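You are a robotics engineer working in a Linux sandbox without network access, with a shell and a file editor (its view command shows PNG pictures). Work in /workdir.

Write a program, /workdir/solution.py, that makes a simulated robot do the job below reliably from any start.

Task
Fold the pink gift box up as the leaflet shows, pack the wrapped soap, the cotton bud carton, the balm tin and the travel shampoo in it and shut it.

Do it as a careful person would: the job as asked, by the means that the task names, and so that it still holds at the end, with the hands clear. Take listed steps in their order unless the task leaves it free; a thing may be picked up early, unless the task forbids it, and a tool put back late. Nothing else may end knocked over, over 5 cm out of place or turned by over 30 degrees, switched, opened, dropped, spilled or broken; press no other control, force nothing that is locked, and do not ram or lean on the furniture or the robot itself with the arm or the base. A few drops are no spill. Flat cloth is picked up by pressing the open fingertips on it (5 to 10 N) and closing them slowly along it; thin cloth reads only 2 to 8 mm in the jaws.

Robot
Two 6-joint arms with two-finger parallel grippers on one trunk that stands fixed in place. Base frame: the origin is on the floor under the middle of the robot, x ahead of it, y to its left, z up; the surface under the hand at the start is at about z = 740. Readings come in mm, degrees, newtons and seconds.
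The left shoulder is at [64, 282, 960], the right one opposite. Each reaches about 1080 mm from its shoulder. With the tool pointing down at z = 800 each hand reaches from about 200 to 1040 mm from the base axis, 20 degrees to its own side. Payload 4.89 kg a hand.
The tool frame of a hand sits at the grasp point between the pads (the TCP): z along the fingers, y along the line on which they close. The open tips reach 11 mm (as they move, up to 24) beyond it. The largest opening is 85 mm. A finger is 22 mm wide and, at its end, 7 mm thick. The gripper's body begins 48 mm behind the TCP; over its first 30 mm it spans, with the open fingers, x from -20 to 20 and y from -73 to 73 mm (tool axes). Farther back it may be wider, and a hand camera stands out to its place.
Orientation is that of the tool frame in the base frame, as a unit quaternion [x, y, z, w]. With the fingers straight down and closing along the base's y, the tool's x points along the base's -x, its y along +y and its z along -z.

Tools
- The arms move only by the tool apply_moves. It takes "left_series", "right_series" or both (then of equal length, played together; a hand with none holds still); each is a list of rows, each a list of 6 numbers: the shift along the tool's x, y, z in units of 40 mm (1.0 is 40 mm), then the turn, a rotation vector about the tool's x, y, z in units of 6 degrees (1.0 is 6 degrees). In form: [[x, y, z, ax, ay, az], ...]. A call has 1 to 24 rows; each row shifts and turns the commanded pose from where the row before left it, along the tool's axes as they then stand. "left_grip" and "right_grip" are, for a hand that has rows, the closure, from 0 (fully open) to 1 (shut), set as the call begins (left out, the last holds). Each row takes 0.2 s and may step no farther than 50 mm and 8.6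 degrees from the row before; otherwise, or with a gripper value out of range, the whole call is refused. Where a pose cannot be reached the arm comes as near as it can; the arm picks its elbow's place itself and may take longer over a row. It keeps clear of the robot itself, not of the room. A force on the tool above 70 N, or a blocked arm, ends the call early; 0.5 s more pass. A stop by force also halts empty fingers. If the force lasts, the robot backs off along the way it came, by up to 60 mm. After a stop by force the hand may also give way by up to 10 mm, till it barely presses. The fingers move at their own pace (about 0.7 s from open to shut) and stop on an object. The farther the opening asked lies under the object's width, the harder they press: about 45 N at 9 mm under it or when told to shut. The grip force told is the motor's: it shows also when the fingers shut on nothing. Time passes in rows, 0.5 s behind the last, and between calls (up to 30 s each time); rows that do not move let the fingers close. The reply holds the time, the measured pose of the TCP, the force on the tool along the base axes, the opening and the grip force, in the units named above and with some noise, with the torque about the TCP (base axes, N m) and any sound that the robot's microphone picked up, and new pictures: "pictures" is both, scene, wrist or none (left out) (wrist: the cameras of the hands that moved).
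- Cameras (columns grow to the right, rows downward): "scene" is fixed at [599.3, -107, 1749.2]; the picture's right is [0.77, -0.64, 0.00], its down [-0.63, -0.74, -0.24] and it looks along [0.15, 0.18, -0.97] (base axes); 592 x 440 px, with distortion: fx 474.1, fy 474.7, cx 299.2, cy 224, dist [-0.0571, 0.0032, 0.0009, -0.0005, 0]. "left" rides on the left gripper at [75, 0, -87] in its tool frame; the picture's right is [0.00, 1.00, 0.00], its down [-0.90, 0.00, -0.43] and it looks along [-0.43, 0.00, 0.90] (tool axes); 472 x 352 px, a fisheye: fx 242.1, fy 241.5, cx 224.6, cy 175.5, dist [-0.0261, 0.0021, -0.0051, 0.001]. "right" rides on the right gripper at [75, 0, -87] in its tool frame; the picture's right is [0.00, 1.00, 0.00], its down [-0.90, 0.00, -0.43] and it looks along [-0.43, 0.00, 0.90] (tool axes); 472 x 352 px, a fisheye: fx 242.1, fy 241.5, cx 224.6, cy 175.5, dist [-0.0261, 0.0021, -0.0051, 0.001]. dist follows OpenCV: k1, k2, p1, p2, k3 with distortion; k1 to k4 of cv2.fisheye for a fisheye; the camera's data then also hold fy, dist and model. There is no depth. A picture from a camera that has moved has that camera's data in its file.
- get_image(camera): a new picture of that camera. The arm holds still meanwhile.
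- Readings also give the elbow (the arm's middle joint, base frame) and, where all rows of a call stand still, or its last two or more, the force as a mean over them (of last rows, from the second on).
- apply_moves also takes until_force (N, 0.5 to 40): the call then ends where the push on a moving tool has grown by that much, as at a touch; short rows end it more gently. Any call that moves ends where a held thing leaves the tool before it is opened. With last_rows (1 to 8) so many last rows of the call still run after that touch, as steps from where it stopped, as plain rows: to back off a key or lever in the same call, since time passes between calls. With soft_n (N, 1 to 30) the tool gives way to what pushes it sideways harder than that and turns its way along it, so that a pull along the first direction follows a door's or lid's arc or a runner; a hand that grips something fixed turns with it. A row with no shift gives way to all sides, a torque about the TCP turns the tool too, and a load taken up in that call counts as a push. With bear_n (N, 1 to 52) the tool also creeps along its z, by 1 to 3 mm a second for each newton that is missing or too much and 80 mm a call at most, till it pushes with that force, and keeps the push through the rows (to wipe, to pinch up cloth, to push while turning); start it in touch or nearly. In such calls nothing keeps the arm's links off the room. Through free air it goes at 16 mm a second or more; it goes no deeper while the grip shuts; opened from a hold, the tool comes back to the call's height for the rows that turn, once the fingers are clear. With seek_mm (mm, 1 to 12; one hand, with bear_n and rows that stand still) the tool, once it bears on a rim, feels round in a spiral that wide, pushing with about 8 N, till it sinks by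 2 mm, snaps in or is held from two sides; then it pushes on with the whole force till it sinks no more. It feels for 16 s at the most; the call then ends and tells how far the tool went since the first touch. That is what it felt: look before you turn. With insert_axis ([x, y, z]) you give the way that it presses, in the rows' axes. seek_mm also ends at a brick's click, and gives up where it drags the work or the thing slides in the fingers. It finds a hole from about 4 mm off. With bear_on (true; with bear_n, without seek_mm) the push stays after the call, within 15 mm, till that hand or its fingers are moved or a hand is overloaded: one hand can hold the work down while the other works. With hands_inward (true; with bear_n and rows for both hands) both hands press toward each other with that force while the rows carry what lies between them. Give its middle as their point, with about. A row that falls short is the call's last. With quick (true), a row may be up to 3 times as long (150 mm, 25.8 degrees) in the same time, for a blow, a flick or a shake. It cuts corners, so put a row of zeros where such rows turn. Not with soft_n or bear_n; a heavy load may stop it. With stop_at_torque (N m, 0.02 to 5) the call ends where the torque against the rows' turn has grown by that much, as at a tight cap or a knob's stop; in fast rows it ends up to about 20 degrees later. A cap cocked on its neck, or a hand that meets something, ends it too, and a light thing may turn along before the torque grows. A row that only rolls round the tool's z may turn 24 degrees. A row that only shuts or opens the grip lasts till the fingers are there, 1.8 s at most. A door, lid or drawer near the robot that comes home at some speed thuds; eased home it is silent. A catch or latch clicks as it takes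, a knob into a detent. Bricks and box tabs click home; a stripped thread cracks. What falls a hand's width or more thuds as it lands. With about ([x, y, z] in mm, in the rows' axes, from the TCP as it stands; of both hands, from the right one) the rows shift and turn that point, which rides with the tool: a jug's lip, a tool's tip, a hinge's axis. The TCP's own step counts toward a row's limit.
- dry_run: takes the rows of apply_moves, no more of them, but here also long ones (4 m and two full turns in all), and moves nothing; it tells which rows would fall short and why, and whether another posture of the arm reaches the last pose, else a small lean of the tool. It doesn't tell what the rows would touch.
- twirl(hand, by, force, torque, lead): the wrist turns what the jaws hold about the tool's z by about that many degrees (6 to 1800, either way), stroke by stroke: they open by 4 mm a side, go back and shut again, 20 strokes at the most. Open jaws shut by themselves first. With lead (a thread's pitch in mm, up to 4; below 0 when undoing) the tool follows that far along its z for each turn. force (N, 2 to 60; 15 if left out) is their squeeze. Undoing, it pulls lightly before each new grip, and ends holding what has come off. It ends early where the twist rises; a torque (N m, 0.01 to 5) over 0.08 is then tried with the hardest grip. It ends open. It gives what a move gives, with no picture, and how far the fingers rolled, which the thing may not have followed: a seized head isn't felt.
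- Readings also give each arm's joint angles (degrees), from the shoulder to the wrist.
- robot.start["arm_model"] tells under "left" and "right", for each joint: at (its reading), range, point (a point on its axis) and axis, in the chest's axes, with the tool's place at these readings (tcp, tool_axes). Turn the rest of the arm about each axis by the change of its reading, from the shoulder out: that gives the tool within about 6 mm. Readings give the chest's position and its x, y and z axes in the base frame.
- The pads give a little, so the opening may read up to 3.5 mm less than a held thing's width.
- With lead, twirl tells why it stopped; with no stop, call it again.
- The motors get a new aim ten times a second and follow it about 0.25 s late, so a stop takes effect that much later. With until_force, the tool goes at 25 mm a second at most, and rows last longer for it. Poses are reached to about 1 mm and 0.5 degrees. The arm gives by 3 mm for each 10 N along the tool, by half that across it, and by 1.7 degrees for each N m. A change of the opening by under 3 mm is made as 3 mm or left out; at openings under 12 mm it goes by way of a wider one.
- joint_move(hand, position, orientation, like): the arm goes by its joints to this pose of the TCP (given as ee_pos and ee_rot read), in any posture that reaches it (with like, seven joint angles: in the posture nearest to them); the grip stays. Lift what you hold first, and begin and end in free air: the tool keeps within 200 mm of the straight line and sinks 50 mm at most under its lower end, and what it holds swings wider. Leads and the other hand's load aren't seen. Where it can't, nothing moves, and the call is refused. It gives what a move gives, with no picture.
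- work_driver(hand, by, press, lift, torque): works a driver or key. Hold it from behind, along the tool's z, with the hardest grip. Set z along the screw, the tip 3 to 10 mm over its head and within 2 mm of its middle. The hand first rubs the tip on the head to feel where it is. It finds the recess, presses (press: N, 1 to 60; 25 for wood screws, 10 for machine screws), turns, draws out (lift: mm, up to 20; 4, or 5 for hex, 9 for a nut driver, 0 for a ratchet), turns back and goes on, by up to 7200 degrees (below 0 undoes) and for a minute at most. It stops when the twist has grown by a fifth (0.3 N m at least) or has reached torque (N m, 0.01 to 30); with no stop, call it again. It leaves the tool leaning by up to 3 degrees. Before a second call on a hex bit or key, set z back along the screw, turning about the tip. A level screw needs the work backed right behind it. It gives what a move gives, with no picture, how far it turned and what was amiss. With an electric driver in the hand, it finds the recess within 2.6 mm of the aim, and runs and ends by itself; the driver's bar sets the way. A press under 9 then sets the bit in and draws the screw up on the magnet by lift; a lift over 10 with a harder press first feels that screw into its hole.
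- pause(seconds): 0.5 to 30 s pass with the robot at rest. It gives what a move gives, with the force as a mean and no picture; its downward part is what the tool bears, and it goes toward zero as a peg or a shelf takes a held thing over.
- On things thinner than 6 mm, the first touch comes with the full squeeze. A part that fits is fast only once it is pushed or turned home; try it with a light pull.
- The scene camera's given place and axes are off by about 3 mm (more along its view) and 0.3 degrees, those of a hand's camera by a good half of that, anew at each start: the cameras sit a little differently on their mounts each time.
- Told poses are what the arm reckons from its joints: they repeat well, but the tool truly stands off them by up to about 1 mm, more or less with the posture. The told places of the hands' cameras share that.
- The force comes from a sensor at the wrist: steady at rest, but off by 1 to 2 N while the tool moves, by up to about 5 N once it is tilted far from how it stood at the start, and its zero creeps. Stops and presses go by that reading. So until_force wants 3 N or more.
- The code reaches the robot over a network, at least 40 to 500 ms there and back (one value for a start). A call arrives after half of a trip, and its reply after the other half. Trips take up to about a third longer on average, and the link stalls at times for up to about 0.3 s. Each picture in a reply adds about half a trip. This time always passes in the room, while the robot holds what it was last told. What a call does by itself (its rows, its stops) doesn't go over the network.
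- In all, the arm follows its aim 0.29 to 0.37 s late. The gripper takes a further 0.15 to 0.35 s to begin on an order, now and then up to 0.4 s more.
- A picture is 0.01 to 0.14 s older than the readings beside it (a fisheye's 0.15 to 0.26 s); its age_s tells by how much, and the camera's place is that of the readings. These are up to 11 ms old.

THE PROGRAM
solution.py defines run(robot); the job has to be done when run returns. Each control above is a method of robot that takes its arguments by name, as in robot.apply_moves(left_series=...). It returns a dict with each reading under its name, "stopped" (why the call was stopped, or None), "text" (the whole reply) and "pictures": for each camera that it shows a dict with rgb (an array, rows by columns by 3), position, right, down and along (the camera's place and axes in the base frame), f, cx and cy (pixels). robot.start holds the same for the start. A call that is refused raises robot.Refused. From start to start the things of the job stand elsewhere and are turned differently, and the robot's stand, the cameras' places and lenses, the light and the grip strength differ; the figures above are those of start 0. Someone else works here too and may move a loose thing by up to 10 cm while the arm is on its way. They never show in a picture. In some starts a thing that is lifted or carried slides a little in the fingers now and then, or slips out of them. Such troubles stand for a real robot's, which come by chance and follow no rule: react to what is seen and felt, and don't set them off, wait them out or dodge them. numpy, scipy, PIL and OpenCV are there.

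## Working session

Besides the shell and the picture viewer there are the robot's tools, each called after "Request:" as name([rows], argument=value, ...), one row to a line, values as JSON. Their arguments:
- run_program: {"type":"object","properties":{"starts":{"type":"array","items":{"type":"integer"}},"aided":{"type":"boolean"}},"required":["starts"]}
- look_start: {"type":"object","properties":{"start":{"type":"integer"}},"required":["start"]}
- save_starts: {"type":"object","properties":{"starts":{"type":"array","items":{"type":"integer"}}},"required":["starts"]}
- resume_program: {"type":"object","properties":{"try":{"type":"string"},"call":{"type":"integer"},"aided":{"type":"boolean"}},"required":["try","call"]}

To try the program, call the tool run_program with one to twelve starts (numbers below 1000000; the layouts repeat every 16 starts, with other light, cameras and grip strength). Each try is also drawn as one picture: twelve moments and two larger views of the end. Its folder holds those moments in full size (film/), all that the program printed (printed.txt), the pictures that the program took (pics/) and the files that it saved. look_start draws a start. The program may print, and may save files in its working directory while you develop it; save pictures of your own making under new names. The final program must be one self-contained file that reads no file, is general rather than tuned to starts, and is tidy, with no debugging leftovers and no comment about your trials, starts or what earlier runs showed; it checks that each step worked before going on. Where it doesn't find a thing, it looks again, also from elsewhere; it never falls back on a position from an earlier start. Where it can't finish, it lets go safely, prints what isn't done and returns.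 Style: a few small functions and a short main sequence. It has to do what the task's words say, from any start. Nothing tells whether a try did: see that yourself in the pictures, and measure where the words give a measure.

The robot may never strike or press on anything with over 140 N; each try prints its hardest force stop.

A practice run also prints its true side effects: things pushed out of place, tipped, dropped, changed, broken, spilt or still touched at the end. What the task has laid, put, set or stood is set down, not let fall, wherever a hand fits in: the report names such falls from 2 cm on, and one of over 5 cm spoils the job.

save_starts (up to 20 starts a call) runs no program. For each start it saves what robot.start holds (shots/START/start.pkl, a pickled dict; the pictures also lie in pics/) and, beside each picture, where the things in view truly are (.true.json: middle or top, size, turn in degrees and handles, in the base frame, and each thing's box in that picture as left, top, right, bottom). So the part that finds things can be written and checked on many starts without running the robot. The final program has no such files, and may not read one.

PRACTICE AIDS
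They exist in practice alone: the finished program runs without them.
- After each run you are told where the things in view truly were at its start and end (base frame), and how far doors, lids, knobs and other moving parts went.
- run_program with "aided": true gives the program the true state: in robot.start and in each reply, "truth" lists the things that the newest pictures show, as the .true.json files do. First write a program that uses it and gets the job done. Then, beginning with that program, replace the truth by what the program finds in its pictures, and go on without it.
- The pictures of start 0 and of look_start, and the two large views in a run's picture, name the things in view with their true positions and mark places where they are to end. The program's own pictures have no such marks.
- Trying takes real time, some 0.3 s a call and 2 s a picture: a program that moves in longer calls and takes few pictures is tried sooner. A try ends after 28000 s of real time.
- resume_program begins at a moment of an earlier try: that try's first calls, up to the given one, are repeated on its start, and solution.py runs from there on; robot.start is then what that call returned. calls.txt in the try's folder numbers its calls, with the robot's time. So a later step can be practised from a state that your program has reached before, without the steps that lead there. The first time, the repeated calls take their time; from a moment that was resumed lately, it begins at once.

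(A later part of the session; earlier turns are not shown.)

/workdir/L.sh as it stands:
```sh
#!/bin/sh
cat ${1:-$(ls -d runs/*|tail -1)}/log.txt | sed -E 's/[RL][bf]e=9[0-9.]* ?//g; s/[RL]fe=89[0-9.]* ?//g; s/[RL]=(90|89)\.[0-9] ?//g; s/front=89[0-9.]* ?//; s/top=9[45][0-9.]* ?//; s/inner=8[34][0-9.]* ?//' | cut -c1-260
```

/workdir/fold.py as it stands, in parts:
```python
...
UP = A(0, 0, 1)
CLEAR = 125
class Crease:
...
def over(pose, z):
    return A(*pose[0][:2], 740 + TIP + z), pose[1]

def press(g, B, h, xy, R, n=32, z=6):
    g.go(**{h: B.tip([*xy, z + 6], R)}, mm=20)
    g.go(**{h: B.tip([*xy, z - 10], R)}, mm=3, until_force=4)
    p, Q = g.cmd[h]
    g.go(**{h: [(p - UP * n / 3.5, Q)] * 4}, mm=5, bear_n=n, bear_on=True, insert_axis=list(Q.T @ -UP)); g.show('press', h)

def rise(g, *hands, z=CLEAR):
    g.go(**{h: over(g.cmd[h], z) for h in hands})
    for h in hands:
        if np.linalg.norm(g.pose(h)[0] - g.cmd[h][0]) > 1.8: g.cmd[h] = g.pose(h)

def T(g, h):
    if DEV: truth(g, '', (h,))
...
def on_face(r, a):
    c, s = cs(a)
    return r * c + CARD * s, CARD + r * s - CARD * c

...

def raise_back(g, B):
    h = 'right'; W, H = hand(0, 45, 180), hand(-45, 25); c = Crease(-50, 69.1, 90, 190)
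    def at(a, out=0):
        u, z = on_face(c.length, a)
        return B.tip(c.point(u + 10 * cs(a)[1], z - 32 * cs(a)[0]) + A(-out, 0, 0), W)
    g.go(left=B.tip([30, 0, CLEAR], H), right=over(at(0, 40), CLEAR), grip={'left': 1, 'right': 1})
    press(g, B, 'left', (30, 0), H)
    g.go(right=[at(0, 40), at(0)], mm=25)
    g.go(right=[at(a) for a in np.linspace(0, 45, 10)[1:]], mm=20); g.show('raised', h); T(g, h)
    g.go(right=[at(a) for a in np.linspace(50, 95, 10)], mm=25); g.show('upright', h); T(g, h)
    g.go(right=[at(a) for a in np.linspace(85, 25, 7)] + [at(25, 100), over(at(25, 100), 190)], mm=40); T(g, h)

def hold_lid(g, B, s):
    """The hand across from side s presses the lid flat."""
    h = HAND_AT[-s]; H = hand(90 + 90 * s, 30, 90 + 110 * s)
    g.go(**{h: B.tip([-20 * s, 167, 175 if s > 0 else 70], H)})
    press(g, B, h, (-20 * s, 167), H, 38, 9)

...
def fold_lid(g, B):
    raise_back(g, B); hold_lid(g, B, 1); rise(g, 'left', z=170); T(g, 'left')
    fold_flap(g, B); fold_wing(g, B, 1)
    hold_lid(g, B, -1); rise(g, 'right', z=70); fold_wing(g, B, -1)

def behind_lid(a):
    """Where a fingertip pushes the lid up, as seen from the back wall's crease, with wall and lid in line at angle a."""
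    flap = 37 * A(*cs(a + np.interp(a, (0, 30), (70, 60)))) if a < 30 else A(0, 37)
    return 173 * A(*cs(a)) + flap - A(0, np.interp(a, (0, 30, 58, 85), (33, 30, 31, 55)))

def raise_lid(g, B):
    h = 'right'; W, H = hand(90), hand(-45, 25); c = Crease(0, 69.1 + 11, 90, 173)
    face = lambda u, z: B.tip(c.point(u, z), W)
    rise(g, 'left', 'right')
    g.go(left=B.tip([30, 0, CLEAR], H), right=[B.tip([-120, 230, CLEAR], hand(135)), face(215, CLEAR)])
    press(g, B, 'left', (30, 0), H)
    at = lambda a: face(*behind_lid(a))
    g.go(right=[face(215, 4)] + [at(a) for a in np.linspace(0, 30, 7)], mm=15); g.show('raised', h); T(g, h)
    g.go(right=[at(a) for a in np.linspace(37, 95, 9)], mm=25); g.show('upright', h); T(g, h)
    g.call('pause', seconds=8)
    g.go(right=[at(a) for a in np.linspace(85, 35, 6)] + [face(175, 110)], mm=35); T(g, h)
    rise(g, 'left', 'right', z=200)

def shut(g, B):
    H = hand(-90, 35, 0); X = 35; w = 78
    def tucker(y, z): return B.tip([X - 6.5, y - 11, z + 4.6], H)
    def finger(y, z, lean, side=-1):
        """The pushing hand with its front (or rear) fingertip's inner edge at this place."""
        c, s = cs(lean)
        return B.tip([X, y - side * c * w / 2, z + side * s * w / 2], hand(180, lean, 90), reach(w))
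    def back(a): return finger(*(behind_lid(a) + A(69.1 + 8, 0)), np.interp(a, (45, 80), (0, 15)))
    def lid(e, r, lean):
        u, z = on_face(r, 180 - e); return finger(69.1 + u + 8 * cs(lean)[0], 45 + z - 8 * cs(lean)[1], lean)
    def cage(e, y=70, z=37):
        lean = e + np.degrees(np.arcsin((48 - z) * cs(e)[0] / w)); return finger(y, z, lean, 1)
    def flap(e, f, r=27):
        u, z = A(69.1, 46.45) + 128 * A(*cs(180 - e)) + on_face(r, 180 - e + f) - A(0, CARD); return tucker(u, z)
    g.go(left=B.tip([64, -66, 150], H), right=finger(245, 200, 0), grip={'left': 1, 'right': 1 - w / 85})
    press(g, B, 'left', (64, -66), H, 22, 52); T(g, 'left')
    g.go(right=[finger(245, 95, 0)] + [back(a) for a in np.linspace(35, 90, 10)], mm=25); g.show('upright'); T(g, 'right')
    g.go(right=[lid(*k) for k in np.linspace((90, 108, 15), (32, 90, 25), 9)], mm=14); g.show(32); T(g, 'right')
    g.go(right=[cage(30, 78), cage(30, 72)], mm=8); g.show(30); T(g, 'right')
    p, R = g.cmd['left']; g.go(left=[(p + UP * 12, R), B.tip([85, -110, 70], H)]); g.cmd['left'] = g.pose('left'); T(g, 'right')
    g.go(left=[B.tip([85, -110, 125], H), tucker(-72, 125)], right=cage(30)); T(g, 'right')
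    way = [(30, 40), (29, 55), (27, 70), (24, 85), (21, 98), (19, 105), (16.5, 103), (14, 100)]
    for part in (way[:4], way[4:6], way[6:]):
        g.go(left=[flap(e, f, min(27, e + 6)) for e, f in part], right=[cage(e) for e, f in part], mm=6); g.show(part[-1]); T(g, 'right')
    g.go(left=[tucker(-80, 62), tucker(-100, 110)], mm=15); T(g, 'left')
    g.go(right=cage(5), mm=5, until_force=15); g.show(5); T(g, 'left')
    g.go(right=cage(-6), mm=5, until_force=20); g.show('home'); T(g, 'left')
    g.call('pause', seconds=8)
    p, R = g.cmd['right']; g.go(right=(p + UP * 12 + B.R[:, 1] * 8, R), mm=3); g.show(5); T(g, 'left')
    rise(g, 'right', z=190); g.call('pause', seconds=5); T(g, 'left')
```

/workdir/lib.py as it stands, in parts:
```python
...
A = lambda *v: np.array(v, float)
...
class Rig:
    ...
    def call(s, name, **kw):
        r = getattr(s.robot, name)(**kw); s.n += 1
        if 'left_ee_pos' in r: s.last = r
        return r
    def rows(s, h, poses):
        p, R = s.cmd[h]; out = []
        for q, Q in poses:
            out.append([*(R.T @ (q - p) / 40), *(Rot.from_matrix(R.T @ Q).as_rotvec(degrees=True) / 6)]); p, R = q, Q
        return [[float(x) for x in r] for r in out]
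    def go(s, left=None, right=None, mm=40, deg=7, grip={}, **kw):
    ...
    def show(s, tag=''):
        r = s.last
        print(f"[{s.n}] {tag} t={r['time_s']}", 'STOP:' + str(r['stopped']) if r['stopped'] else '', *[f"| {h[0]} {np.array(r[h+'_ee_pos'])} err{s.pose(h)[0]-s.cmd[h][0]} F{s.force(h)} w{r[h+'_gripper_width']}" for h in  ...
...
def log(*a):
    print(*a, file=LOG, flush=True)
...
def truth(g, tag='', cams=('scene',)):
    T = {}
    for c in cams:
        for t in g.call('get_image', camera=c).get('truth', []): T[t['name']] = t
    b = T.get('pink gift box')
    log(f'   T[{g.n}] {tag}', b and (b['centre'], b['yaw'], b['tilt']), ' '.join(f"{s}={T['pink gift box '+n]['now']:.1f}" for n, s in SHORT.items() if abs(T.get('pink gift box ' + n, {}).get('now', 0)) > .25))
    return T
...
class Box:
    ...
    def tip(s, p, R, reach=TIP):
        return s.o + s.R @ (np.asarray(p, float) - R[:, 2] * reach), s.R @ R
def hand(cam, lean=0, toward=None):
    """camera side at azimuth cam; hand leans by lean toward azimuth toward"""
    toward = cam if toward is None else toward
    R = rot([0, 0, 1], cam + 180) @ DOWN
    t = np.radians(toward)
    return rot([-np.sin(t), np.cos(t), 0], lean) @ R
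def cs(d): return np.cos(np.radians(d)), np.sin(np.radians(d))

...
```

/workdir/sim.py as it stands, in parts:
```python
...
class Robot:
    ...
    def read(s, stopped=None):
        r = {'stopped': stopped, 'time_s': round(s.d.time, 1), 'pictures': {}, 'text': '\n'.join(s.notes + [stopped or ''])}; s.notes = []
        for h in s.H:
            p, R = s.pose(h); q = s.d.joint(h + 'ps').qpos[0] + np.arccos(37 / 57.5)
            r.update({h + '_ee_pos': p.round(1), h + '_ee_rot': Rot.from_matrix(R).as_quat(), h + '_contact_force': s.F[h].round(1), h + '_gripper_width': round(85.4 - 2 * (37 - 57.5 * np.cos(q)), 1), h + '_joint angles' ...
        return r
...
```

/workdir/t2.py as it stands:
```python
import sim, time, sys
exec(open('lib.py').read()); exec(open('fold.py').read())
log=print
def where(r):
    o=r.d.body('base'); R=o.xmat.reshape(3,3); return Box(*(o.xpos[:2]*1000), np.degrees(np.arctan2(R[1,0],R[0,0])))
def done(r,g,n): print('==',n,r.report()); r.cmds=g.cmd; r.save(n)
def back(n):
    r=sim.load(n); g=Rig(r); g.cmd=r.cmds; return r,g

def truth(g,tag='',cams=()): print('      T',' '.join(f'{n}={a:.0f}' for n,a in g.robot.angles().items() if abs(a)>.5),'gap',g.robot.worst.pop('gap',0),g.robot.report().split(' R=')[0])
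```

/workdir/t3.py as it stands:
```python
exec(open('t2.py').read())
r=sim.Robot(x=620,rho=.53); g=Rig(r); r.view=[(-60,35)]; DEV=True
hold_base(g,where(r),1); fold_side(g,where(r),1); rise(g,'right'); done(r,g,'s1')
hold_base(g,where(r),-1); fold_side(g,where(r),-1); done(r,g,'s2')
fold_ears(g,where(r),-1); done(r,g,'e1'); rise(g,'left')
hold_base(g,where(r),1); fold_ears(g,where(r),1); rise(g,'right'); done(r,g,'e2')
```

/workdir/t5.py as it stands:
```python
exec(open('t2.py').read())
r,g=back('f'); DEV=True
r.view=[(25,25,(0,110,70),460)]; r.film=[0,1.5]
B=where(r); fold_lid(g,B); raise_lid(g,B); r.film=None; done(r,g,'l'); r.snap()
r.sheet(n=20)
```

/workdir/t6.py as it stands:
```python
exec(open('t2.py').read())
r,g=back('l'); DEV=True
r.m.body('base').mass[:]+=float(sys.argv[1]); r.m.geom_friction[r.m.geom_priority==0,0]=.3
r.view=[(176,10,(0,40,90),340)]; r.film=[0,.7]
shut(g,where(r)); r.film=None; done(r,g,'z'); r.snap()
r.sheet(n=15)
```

```bash
cd /workdir && python - <<'E'
s=open('fold.py').read()
a=s.index("def raise_back"); b=s.index("def hold_lid")
s=s[:a]+'''def raise_back(g, B, edge, radii, dwell):
    """A leaning finger under the overhanging edge swings back wall and lid up."""
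    h = 'right'; W, H = hand(0, 33, 180), hand(-45, 25)
    def at(a, out=0):
        u, z = on_face(np.interp(a, (0, 90), radii), a)
        return B.tip(A(-edge - out, 69.1 + u + 8, z) + W[:, 2] * np.interp(a, (0, 90), (20, 30)) - W[:, 0] * 11, W)
    rise(g, 'left', 'right')
    g.go(left=B.tip([30, 0, CLEAR], H), right=over(at(0, 35), CLEAR), grip={'left': 1, 'right': 1})
    press(g, B, 'left', (30, 0), H, 25)
    g.go(right=[at(-2, 35), at(-2)], mm=25)
    g.go(right=[at(a) for a in np.linspace(0, 45, 10)], mm=20); g.show('raised', h); T(g, h)
    g.go(right=[at(a) for a in np.linspace(50, 96, 10)], mm=25); g.show('upright', h); T(g, h)
    if dwell: g.call('pause', seconds=dwell)
    g.go(right=[at(a) for a in np.linspace(85, 25, 7)] + [at(25, 85), over(at(25, 85), 190)], mm=40); T(g, h)

'''+s[b:]
a=s.index("def behind_lid"); b=s.index("def shut")
s=s[:a]+'''def raise_lid(g, B):
    raise_back(g, B, 78.5, (163, 160), 8); rise(g, 'left', z=200)

'''+s[b:]
s=s.replace("raise_back(g, B); hold_lid","raise_back(g, B, 70.5, (175, 190), 0); hold_lid")
a=s.index("    def back(a): return finger("); b=s.index("    def cage(")
s=s[:a]+'''    def pusher(u, z, roll=90, lean=0): return B.tip([X, 69.1 + u + np.interp(roll, (90, 135, 180), (11, 13, 8)), z], hand(roll, lean, 90))
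    def lid(e, r, roll, lean): return pusher(*(on_face(r, 180 - e) + A(0, 45 - 8 * cs(lean)[1])), roll, lean)
'''+s[b:]
a=s.index("    g.go(left=B.tip([64, -66, 150], H)"); b=s.index("    p, R = g.cmd['left']; g.go(left=[(p + UP * 12")
s=s[:a]+'''    g.go(left=B.tip([64, -66, 150], H), right=pusher(165, 200), grip={'left': 1, 'right': 1})
    press(g, B, 'left', (64, -66), H, 22, 52); T(g, 'left')
    g.go(right=[pusher(165, 85)] + [pusher(172 * cs(a)[0], 172 * cs(a)[1] - 13) for a in np.linspace(35, 90, 10)], mm=25); g.show('upright'); T(g, 'right')
    g.go(right=[lid(*k) for k in np.linspace((90, 110, 90, 0), (65, 100, 90, 0), 4)] + [lid(*k) for k in np.linspace((60, 95, 105, 4), (36, 72, 180, 26), 7)], mm=14); g.show(36); T(g, 'right')
    g.go(right=[finger(80, 58, 26, 1)] * 2, mm=8, grip={'right': 1 - w / 85}); g.show('open'); T(g, 'right')
    g.go(right=[cage(30, 80), cage(30, 72)], mm=8); g.show(30); T(g, 'right')
'''+s[b:]
open('fold.py','w').write(s)
E
sed -i 's/x0=400/x0=405/' t3.py; grep -n Robot t3.py
python t5.py 2>&1 | cut -c1-260 | sed 's/R=9.*inner=8[0-9]//' | sed -n '2,6p;33,50p'; python t6.py .11 2>&1 | cut -c1-260| sed 's/R=9.*inner=8[0-9]//'
```

```text
2:r=sim.Robot(x=620,rho=.53); g=Rig(r); r.view=[(-60,35)]; DEV=True
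[7] raised | r e[-0.5 -0.4  0. ] F[-2.  -1.7 -0.2] 
      T  back=36 lid=10 gap 38 t=161 box [615.4  -1.8 741.5] yaw 90.4 tilt 0
[8] upright | r e[-0.4  0.1  0.1] F[-1.6  0.6  0.8] 
      T  back=90 lid=9 gap 136 t=163 box [615.4  -1.7 741.6] yaw 90.3 tilt 0
      T  back=49 gap 145 t=166 box [615.5  -1.6 741.6] yaw 90.3 tilt 0
      T  back=3 Rw=93 Lw=93 flap=57 gap 62 t=234 box [617.   -1.  744.8] yaw 90.5 tilt 3
[57] press | l e[0.1 0.1 6.9] F[-3.  -3.  24.9] 
[59] raised | r e[-0.1 -0.5  0.2] F[-1.2 -4.1  0.1] 
      T  back=40 lid=2 Rw=93 Lw=92 flap=57 gap 108 t=249 box [617.3  -0.5 741.6] yaw 90.3 tilt 0
[60] upright | r e[-0.5 -0.   0.3] F[-1.9  0.5  0.8] 
      T  back=90 lid=9 Rw=93 Lw=92 flap=56 gap 140 t=252 box [617.3  -0.4 741.5] yaw 90.2 tilt 0
      T  back=49 Rw=93 Lw=92 flap=56 gap 148 t=256 box [617.4  -0.4 741.6] yaw 90.2 tilt 0
== l t=258 box [617.4  -0.4 741.6] yaw 90.2 tilt 0 /85 back=49/91 lid=0/10 Rw=93/157 Lw=92/157 flap=56/96
       {'x': -87, 'z': 118, 'q6': 57, 'gap': 278}
[4] press | l e[0.  0.7 5.7] F[-0.7 -1.8 21.9] 
      T  back=48 Rw=93 Lw=92 flap=56 gap 118 t=264 box [617.5  -0.3 741.6] yaw 90.3 tilt 0
[5] upright | l e[0.1 1.  5.7] F[-0.2  1.4 21.8] | r e[-0.2  0.   0.1] F[0. 0. 0.] 
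      T  back=87 lid=4 Rw=93 Lw=92 flap=56 gap 78 t=268 box [617.2  -0.  741.8] yaw 90.1 tilt 0
[6] 36 | l e[-0.1  1.3  5.7] F[-0.1  3.2 21.8] | r e[-0.6  0.   1. ] F[-0.5  0.8  3.7] 
      T  back=90 lid=52 Rw=93 Lw=92 flap=54 gap 54 t=272 box [616.9   0.5 741.6] yaw 89.9 tilt 0
[7] open | l e[-0.1  1.4  5.7] F[-0.9  3.4 21.7] | r e[-0.5  0.2  0.6] F[-1.8  1.2  1.3] w78.4 
      T  back=90 lid=54 Rw=93 Lw=92 flap=54 gap 56 t=274 box [617.3   0.2 741.6] yaw 90.2 tilt 0
[8] 30 | l e[0.  1.4 5.7] F[ 0.1  1.2 21.5] | r e[-0.8  0.1  0.8] F[-2.6  1.   1.5] w78.4 
      T  back=90 lid=58 Rw=93 Lw=92 flap=54 gap 71 t=275 box [617.4   0.1 741.8] yaw 90.3 tilt 0
      T  back=90 lid=57 Rw=93 Lw=92 flap=54 gap 76 t=276 box [618.3   0.  741.6] yaw 90.2 tilt 0
      T  back=90 lid=57 Rw=93 Lw=92 flap=54 gap 100 t=277 box [620.2  -0.1 741.6] yaw 89.9 tilt 0
[11] (24, 85) | l e[0.6 0.1 0.2] F[2.5 0.1 0.7] | r e[-0.6 -0.   0.6] F[-1.8 -0.1  1.4] w78.4 
      T  back=90 lid=65 Rw=93 Lw=92 flap=82 gap 67 t=279 box [617.4  -0.4 741.6] yaw 90.2 tilt 0
[12] (19, 105) | l e[ 1.1  0.  -0.4] F[ 4.5  0.3 -1.1] | r e[-1.4 -0.   1.6] F[-4.2 -0.   3.7] w78.5 
      T  back=90 lid=69 Rw=93 Lw=92 flap=101 gap 49 t=280 box [616.8  -0.4 741.6] yaw 90.2 tilt 0
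[13] (14, 100) | l e[ 1.  -0.1 -0.6] F[ 4.  -0.  -1.5] | r e[-1.4 -0.   1.8] F[-4.4 -0.   4.2] w78.5 
      T  back=90 lid=74 Rw=93 Lw=92 flap=96 gap 43 t=281 box [617.1  -0.4 741.6] yaw 90.1 tilt 0
      T  back=87 lid=77 Rw=93 Lw=92 flap=60 gap 55 t=282 box [618.3  -0.5 741.6] yaw 89.9 tilt 0
[15] 5 | l e[ 0.  -0.1  0. ] F[0. 0. 0.] | r e[-1.5 -0.1  2.5] F[ 0.  -0.   2.1] w78.5 
      T  back=90 lid=83 Rw=93 Lw=92 flap=52 gap 88 t=283 box [618.4  -0.5 741.6] yaw 89.8 tilt 0
[16] home | l e[ 0.  -0.1  0. ] F[0. 0. 0.] | r e[0. 0. 0.] F[0.9 0.1 4.5] w78.7 TOUCH
      T  back=90 lid=85 Rw=93 Lw=92 flap=35 gap 78 t=284 box [618.4  -0.4 741.6] yaw 89.8 tilt 0
[18] 5 | l e[ 0.  -0.1  0. ] F[0. 0. 0.] | r e[-0.1 -0.1 -1.1] F[0.1 0.  1.5] w78.5 
      T  back=86 lid=81 Rw=93 Lw=92 flap=48 gap 82 t=287 box [618.   -0.5 741.6] yaw 89.9 tilt 0
      T  back=52 lid=52 Rw=93 Lw=92 flap=49 gap 63 t=289 box [619.4  -0.3 741.5] yaw 89.5 tilt 0
== z t=289 box [619.4  -0.3 741.5] yaw 89.5 tilt 0 /85 back=52/91 lid=52/88 Rw=93/157 Lw=92/157 flap=49/101
       {}
```

```bash
cd /workdir && python - <<'E'
s=open('fold.py').read()
a=s.index("    way = [(30, 40)"); b=s.index("    g.go(left=[tucker(-80, 62)")
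s=s[:a]+'''    way = [(30, flap(30, 40)), (29, flap(29, 55)), (27, flap(27, 70)), (24, flap(24, 85)), (21, flap(21, 100)), (19, tucker(-52.5, 62)), (16, tucker(-54, 57)), (13, tucker(-56, 54)), (9, tucker(-59, 54))]
    for part in (way[:4], way[4:6], way[6:8], way[8:]):
        g.go(left=[k for e, k in part], right=[cage(e) for e, k in part], mm=6); g.show(part[-1][0]); T(g, 'right')
'''+s[b:]
s=s.replace("g.go(right=cage(5), mm=5, until_force=15); g.show(5); T(g, 'left')\n    g.go(right=cage(-6)","g.go(right=cage(3), mm=5); g.show(3); T(g, 'left')\n    g.go(right=cage(-7)")
open('fold.py','w').write(s)
E
sed -i 's/,0\]=.3/,0]=float(sys.argv[2])/; s/shut(g,where(r))/B=where(r); B.o=B.o+A(*map(float,sys.argv[3:5]),0); shut(g,B)/' t6.py
python t6.py .11 .3 0 0 2>&1 | cut -c1-260| sed 's/R=9.*inner=8[0-9]//; s/Rw=9. Lw=9. //' | tail -21; for a in "0.11 .45 0 0" "0.11 .2 0 0" "0 .3 0 0" ".11 .3 3 3" ".11 .3 -3 -3"; do python t6.py $a | tail -2 | head -1 | sed 's/R=9.*inner=8[0-9]//'; done
```

```text
      T  back=90 lid=58 flap=54 gap 71 t=275 box [617.4   0.1 741.8] yaw 90.3 tilt 0
      T  back=90 lid=57 flap=54 gap 76 t=276 box [618.3   0.  741.6] yaw 90.2 tilt 0
      T  back=90 lid=57 flap=54 gap 100 t=277 box [620.2  -0.1 741.6] yaw 89.9 tilt 0
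[11] 24 | l e[0.6 0.1 0.2] F[2.5 0.1 0.7] | r e[-0.6 -0.   0.6] F[-1.8 -0.1  1.4] w78.4 
      T  back=90 lid=65 flap=82 gap 67 t=279 box [617.4  -0.4 741.6] yaw 90.2 tilt 0
[12] 19 | l e[ 1.1  0.  -0.2] F[ 4.3  0.3 -0.7] | r e[-1.3 -0.   1.4] F[-3.9 -0.   3.1] w78.5 
      T  back=90 lid=70 flap=106 gap 46 t=280 box [616.7  -0.4 741.6] yaw 90.2 tilt 0
[13] 13 | l e[ 1.1 -0.2 -0.7] F[ 4.6 -0.  -1.9] | r e[-1.5 -0.   1.9] F[-4.7  0.   4.6] w78.5 
      T  back=90 lid=75 flap=101 gap 39 t=281 box [617.   -0.4 741.6] yaw 90.1 tilt 0
[14] 9 | l e[ 0.4 -0.1 -0.3] F[ 1.5 -0.1 -0.7] | r e[-0.8 -0.   1.3] F[-2.6  0.1  3.2] w78.5 
      T  back=87 lid=83 flap=92 gap 35 t=282 box [618.6  -0.5 741.6] yaw 89.9 tilt 0
      T  back=86 lid=83 flap=91 gap 47 t=283 box [619.   -0.5 741.6] yaw 89.8 tilt 0
[16] 3 | l e[ 0.  -0.1  0. ] F[0. 0. 0.] | r e[-0.9 -0.1  1.7] F[-0.2 -0.   0.7] w78.4 
      T  back=87 lid=89 flap=89 gap 86 t=284 box [619.4  -0.5 741.6] yaw 89.8 tilt 0
[17] home | l e[ 0.  -0.1  0. ] F[0. 0. 0.] | r e[-1.4  0.   5.3] F[-2.5  0.  10. ] w78.7 
      T  back=89 lid=94 flap=85 gap 75 t=284 box [619.4  -0.5 741.5] yaw 89.8 tilt 0
[19] 5 | l e[ 0.  -0.1  0. ] F[0. 0. 0.] | r e[-0.8 -0.   1.4] F[0. 0. 0.] w78.4 
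      T  back=88 lid=95 flap=84 gap 76 t=287 box [618.8  -0.5 741.6] yaw 89.9 tilt 0
      T  back=88 lid=95 flap=84 gap 58 t=290 box [618.8  -0.5 741.6] yaw 89.9 tilt 0
== z t=290 box [618.8  -0.5 741.6] yaw 89.9 tilt 0 /85 back=88/91 lid=95/95 Rw=92/157 Lw=92/157 flap=84/106
       {}
== z t=290 box [619.6  -0.4 741.6] yaw 89.7 tilt 0 /85 back=88/91 lid=95/95 Rw=91/157 Lw=91/157 flap=84/105
== z t=290 box [619.   -0.  741.6] yaw 90.0 tilt 0 /85 back=88/91 lid=95/95 Rw=92/157 Lw=92/157 flap=84/106
== z t=290 box [618.9  -1.1 741.6] yaw 90.0 tilt 0 /85 back=88/91 lid=95/95 Rw=92/157 Lw=92/157 flap=84/106
== z t=290 box [622.2  -0.7 741.6] yaw 89.7 tilt 0 /85 back=88/91 lid=95/95 Rw=92/157 Lw=92/157 flap=84/106
== z t=290 box [616.2  -0.9 741.6] yaw 90.4 tilt 0 /85 back=88/91 lid=95/95 Rw=92/157 Lw=91/157 flap=83/104
```

```bash
cd /workdir && cp fold.py fold_bak1.py && sed -i "s/g.go(right=cage(-7), mm=5, until_force=20)/g.go(right=cage(-3), mm=5, until_force=15)/" fold.py && cat > e.py <<'E'
def seen(g, cams=('scene',)):
    b = truth(g, 'box', cams).get('pink gift box'); return Box(*b['centre'][:2], b['yaw'])
def dry(g, tag, h, *poses):
    r = g.call('dry_run', **{h + '_series': g.rows(h, poses)}); log('DRY', tag, r['text'][:130].replace('\n', ' '))
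def run(robot):
    global DEV
    g = Rig(robot); B = Box(665, 4, 92); ALL = ('scene', 'left', 'right')
    DEV = True
    for x, y in ((505, 0), (505, 30), (505, 60), (490, 30), (490, 60), (490, 100)):
        C = Box(x, y, 90); W = hand(0, 33, 180)
        dry(g, f'{x},{y}', 'right', C.tip([-150, 200, 150], hand(90)), C.tip([-105, 252, 125], W), C.tip([-105, 252, -30], W), C.tip([-70, 252, -30], W))
        dry(g, f'{x},{y} out', 'right', C.tip([-150, 200, 150], hand(90)), C.tip([-70, 240, 50], W), C.tip([-160, 240, 50], W), C.tip([-160, 240, 190], W))
    fold_lid(g, B); raise_lid(g, B); B = seen(g, ALL)
    shut(g, B); seen(g, ALL)
E
cat lib.py fold.py e.py > solution.py; sed -n '130,134p' runs/016_start1/calls.txt
```

```text
130 255.8 s apply_moves
131 255.8 s get_image
132 257.7 s apply_moves
133 257.8 s get_image
134 263.2 s apply_moves
```

Request:
resume_program(try="016_start1", call=132, aided=true)

```text
start 1: the program ran to its end; ended at 480 s after 138 calls; force stops 0; side effects: none; picture: runs/019_start1/film.png
truly, at the start (base frame, mm): pink gift box middle [762.0, 54.0, 741.0], turned 109.0 degrees; wrapped soap middle [646.0, 351.0, 749.0], turned -95.0 degrees; pink gift box inside top [760.0, 53.0, 743.0], turned 109.0 degrees; cotton bud carton middle [816.0, 398.0, 749.0], turned -90.0 degrees; balm tin middle [781.0, -297.0, 749.0], turned 160.0 degrees; travel shampoo middle [872.0, -137.0, 749.0], turned -43.0 degrees; pink gift box left lid wing middle [620.0, -93.0, 741.0], turned to 0.0 degrees (shut 90.0, open 0.0); pink gift box lid flap middle [515.0, -29.0, 741.0], turned to 0.0 degrees (shut 90.0, open 0.0); pink gift box lid middle [593.0, -3.0, 741.0], turned to 0.0 degrees (shut 90.0, open 0.0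); pink gift box left back ear middle [709.0, -74.0, 741.0], turned to 0.0 degrees (shut 90.0, open 0.0); pink gift box right side middle [728.0, 153.0, 741.0], turned to 0.0 degrees (shut 90.0, open 0.0); pink gift box right back ear middle [642.0, 123.0, 741.0], turned to 0.0 degrees (shut 90.0, open 0.0); pink gift box back wall middle [675.0, 25.0, 741.0], turned to -0.0 degrees (shut 90.0, open 0.0); pink gift box right front ear middle [818.0, 183.0, 741.0], turned to -0.0 degrees (shut 90.0, open 0.0); pink gift box right lid wing middle [560.0, 85.0, 741.0], turned to 0.0 degrees (shut 90.0, open 0.0); pink gift box left side middle [795.0, -45.0, 741.0], turned to 0.0 degrees (shut 90.0, open 0.0)
truly, at the end (base frame, mm): pink gift box middle [674.0, 3.0, 741.0], turned 91.0 degrees; wrapped soap middle [646.0, 351.0, 749.0], turned -95.0 degrees; pink gift box inside top [672.0, 3.0, 743.0], turned 91.0 degrees; cotton bud carton middle [816.0, 398.0, 749.0], turned -90.0 degrees; balm tin middle [781.0, -297.0, 749.0], turned 160.0 degrees; travel shampoo middle [872.0, -137.0, 749.0], turned -43.0 degrees; pink gift box wall top middle [740.0, 4.0, 786.0], turned to 94.8 degrees (shut 90.0, open 0.0); pink gift box front wall middle [743.0, 4.0, 764.0], turned to 89.4 degrees (shut 90.0, open 0.0); pink gift box inner wall middle [736.0, 4.0, 764.0], turned to 84.3 degrees (shut 90.0, open 0.0); pink gift box lid middle [667.0, 3.0, 783.0], turned to 95.5 degrees (shut 90.0, open 0.0); pink gift box right side middle [672.0, 84.0, 764.0], turned to 90.0 degrees (shut 90.0, open 0.0); pink gift box right lid wing middle [667.0, 79.0, 766.0], turned to 93.1 degrees (shut 90.0, open 0.0); pink gift box back wall middle [604.0, 2.0, 764.0], turned to 87.4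 degrees (shut 90.0, open 0.0); pink gift box left lid wing middle [670.0, -74.0, 766.0], turned to 92.5 degrees (shut 90.0, open 0.0); pink gift box left side middle [675.0, -79.0, 764.0], turned to 90.0 degrees (shut 90.0, open 0.0); gift box leaflet middle [1103.0, 80.0, 873.0], turned -92.0 degrees
truly, parts that move: pink gift box left lid wing turns from 90 (shut) to 0 (open) degrees: 0 at the start, 0 to 156.3 on the way, 92.5 at the end; pink gift box lid flap turns from 90 (shut) to 0 (open) degrees: 0 at the start, -1 to 103.6 on the way, 84 at the end; pink gift box lid turns from 90 (shut) to 0 (open) degrees: 0 at the start, -2.5 to 95.5 on the way, 95.5 at the end; pink gift box left back ear turns from 90 (shut) to 0 (open) degrees: 0 at the start, 0 to 95.7 on the way, 89.4 at the end; pink gift box right side turns from 90 (shut) to 0 (open) degrees: 0 at the start, 0 to 90 on the way, 90 at the end; pink gift box right back ear turns from 90 (shut) to 0 (open) degrees: 0 at the start, 0 to 94.7 on the way, 89.4 at the end; pink gift box back wall turns from 90 (shut) to 0 (open) degrees: -0 at the start, -0.6 to 90.8 on the way, 87.4 at the end; pink gift box right front ear turns from 90 (shut) to 0 (open) degrees: -0 at the start, -0 to -0 on the way, -0 at the end
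```

```bash
cd /workdir && ./L.sh | sed -E 's/[RL]w=9[23].[0-9] //g'
```

```text
DRY 505,0 right hand would fall short: row 3, 4 (row 3: the arm would meet the robot's body; short by 128.0 mm and 0.0 degrees; another post
DRY 505,0 out right hand would fall short: row 3, 4 (row 3: the arm would meet the robot's body; short by 72.0 mm and 0.0 degrees; another postu
DRY 505,30 right hand would fall short: row 3 (row 3: the arm would meet the robot's body; short by 81.0 mm and 0.0 degrees; another posture 
DRY 505,30 out right hand would fall short: row 3, 4 (row 3: the arm would meet the robot's body; short by 42.0 mm and 0.0 degrees; another postu
DRY 505,60 every row is in reach
DRY 505,60 out right hand would fall short: row 3 (row 3: the arm would meet the robot's body; short by 11.0 mm and 0.0 degrees; another posture 
DRY 490,30 right hand would fall short: row 3, 4 (row 3: the arm would meet the robot's body; short by 108.0 mm and 0.0 degrees; another post
DRY 490,30 out right hand would fall short: row 3, 4 (row 3: the arm would meet the robot's body; short by 59.0 mm and 0.0 degrees; another postu
DRY 490,60 every row is in reach
DRY 490,60 out right hand would fall short: row 3, 4 (row 3: the arm would meet the robot's body; short by 30.0 mm and 0.0 degrees; another postu
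DRY 490,100 every row is in reach
DRY 490,100 out every row is in reach
[17] press | l e[ 0.2 -0.1  6.6] F[-7.3  2.  25.8]
[19] raised | r e[-1.1 -1.   0.1] F[-1.2 -5.9  1.9]
   T[20]  ([665.0, 4.0, 741.0], 92.0, 0) lid=12.6 back=34.2 
[21] upright | r e[-0.7 -0.1 -0.2] F[-1.7 -2.1  3. ]
   T[22]  ([665.0, 4.0, 741.0], 91.0, 0) lid=10.7 back=90.7 
   T[24]  ([666.0, 4.0, 741.0], 91.0, 0) lid=0.4 back=36.2 
[29] press | r e[-0.2 -0.3  9.6] F[-10.6  -3.2  38.4]
   T[31]  ([666.0, 4.0, 746.0], 92.0, 4) back=4.0 
edge -0.6
[35] raised | l e[-1.6  0.2  0.8] F[-4.8 -2.1  2.5]
   T[36]  ([667.0, 4.0, 746.0], 91.0, 4) back=4.0 flap=62.3 
[37] folded | l e[-1.7  0.2  0.4] F[-3.8 -1.5  1. ]
   T[38]  ([667.0, 4.0, 746.0], 91.0, 4) back=4.0 flap=93.1 
   T[40]  ([667.0, 4.0, 746.0], 91.0, 4) back=4.0 flap=45.4 
floor -0.1 edge 2.0
[47] bite | l e[ 0.4  5.6 -1.9] F[ 1.2 17.2 -0.2]
   T[48]  ([667.0, 4.0, 746.0], 91.0, 4) Rw=14.3 back=4.0 flap=45.4 
   T[50]  ([667.0, 4.0, 746.0], 91.0, 4) back=4.0 flap=45.4 
[51] raised | l e[0.1 3.5 4.5] F[-2.3 13.4 14.4]
   T[52]  ([667.0, 4.0, 746.0], 91.0, 4) Rw=58.4 back=4.0 flap=45.4 
[53] folded | l e[0.6 0.  0.9] F[1.4 0.3 3.9]
   T[54]  ([667.0, 4.0, 746.0], 91.0, 4) Rw=157.3 back=4.1 flap=45.4 
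   T[57]  ([667.0, 4.0, 746.0], 91.0, 4) back=4.1 flap=45.4 
[62] press | l e[0.2 0.1 9.5] F[-7.1  1.1 37.1]
floor 0.9 edge -0.9
[69] bite | r e[ 0.3 -5.6 -1.1] F[  0.8 -17.   -0.5]
   T[70]  ([668.0, 4.0, 746.0], 91.0, 4) Lw=15.9 back=4.1 flap=45.4 
   T[72]  ([668.0, 4.0, 746.0], 91.0, 4) Lw=2.5 back=4.1 flap=45.4 
[73] raised | r e[ 0.3 -2.2  0.8] F[ 0.7 -5.4  3.9]
   T[74]  ([668.0, 4.0, 746.0], 91.0, 4) Lw=62.1 back=4.1 flap=45.4 
[75] folded | r e[ 0.3 -0.1  1.5] F[ 0.7 -1.5  4.2]
   T[76]  ([668.0, 4.0, 746.0], 91.0, 4) Lw=155.8 back=4.1 flap=45.4 
   T[79]  ([668.0, 4.0, 746.0], 91.0, 4) back=4.1 flap=45.4 
[86] press | l e[0.  0.1 6.4] F[-6.1  1.  23.9]
[88] raised | r e[-0.8  0.4  1. ] F[-0.8 -3.4  2. ]
   T[89]  ([668.0, 4.0, 741.0], 91.0, 0) lid=2.6 back=40.5 flap=45.3 
[90] upright | r e[-0.5  0.7  0.3] F[-1.8 -2.8  2.3]
   T[91]  ([668.0, 4.0, 741.0], 91.0, 0) lid=10.3 back=90.7 flap=45.3 
   T[94]  ([669.0, 3.0, 741.0], 91.0, 0) lid=0.6 back=45.3 
   T[98] box ([669.0, 4.0, 741.0], 91.0, 0) lid=0.6 back=45.2 flap=45.3 
[102] press | l e[1.4 0.  5.1] F[-1.   0.5 22.3]
   T[103]  ([669.0, 4.0, 743.0], 91.0, 2) lid=0.5 back=45.1 flap=45.3 
[104] upright | l e[ 2.  -0.1  5.2] F[ 1.   0.  21.6] | r e[ 0.1 -0.2  0.8] F[-1.1  0.7  0. ]
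   T[105]  ([669.0, 4.0, 744.0], 91.0, 2) lid=5.0 back=85.0 flap=45.3 
[106] 36 | l e[0.9 0.1 5.1] F[-2.3  0.4 22.8] | r e[-0.6  0.2  1.9] F[-0.9 -0.3  2.2]
   T[107]  ([669.0, 4.0, 742.0], 91.0, 0) lid=51.4 back=90.7 flap=45.3 
[108] open | l e[1.1 0.1 5.1] F[-1.4  0.4 22.6] | r e[-0.3  0.4  1.6] F[ 0.4 -0.4  1.9] w77.9
   T[109]  ([670.0, 4.0, 742.0], 91.0, 1) lid=52.7 back=90.7 flap=44.8 
[110] 30 | l e[1.2 0.1 5.1] F[-0.7  0.2 22.2] | r e[-1.5  0.5  1.8] F[-2.1  0.4  3.5] w78.8
   T[111]  ([670.0, 4.0, 742.0], 91.0, 1) lid=55.7 back=90.8 flap=42.2 
   T[113]  ([677.0, 3.0, 741.0], 91.0, 0) lid=54.5 back=90.7 flap=41.8 
   T[115]  ([680.0, 3.0, 741.0], 91.0, 0) lid=53.9 back=90.7 flap=41.8 
[116] 24 | l e[ 0.3 -0.5  0.6] F[ 4.3 -1.2 -0.2] | r e[-0.6 -0.3  0.6] F[-2.8 -0.1 -0.5] w78.3
   T[117]  ([668.0, 2.0, 742.0], 91.0, 0) lid=66.7 back=90.7 flap=74.5 
[118] 19 | l e[ 0.4 -0.2  0.6] F[ 6.1 -0.2 -1. ] | r e[-1.4  0.2  0.8] F[-4.   0.  -0.1] w78.3
   T[119]  ([667.0, 3.0, 742.0], 91.0, 0) lid=71.2 back=90.0 flap=103.6 
[120] 13 | l e[ 0.2 -0.1 -1.2] F[ 4.6 -0.8 -0.8] | r e[-0.5  0.7  1.8] F[-4.   0.2  2.6] w78.8
   T[121]  ([668.0, 3.0, 742.0], 91.0, 0) lid=75.0 back=90.7 flap=101.7 
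[122] 9 | l e[-0.4 -0.7 -0.9] F[ 2.8 -0.3 -1.8] | r e[-0.3  0.9  2.4] F[-2.9 -0.6  2.9] w78.8
   T[123]  ([669.0, 3.0, 741.0], 91.0, 0) lid=78.8 back=90.2 flap=96.7 
   T[125]  ([673.0, 3.0, 741.0], 91.0, 0) lid=83.8 back=86.4 flap=91.6 
[126] 3 | l e[-0.7 -0.5 -0.2] F[ 1.3 -0.8 -1.6] | r e[-0.3  0.   1. ] F[ 0.8 -0.7  2. ] w78.3
   T[127]  ([673.0, 3.0, 741.0], 91.0, 0) Rbe=89.4 Lbe=89.4 lid=89.5 back=86.9 flap=89.1 
[128] home | l e[-0.7 -0.5 -0.3] F[ 1.  -0.2 -1.5] | r e[-0.6  0.5  1.3] F[-0.1  0.4  1.4] w77.9
   T[129]  ([674.0, 3.0, 741.0], 91.0, 0) Rbe=89.4 Lbe=89.4 lid=95.5 back=87.4 flap=84.1 
[131] 5 | l e[-0.7 -0.5 -0.2] F[ 0.9 -0.1 -1.6] | r e[ 0.1 -0.1  0.3] F[-0.5  0.2 -0.1] w77.9
   T[132]  ([674.0, 3.0, 741.0], 91.0, 0) Rbe=89.4 Lbe=89.4 lid=95.5 back=87.4 flap=84.0 
   T[135]  ([674.0, 3.0, 741.0], 91.0, 0) Rbe=89.4 lid=95.5 back=87.4 flap=84.0 
   T[138] box ([674.0, 3.0, 741.0], 91.0, 0) Lbe=89.4 lid=95.5 back=87.4 flap=84.0 
```

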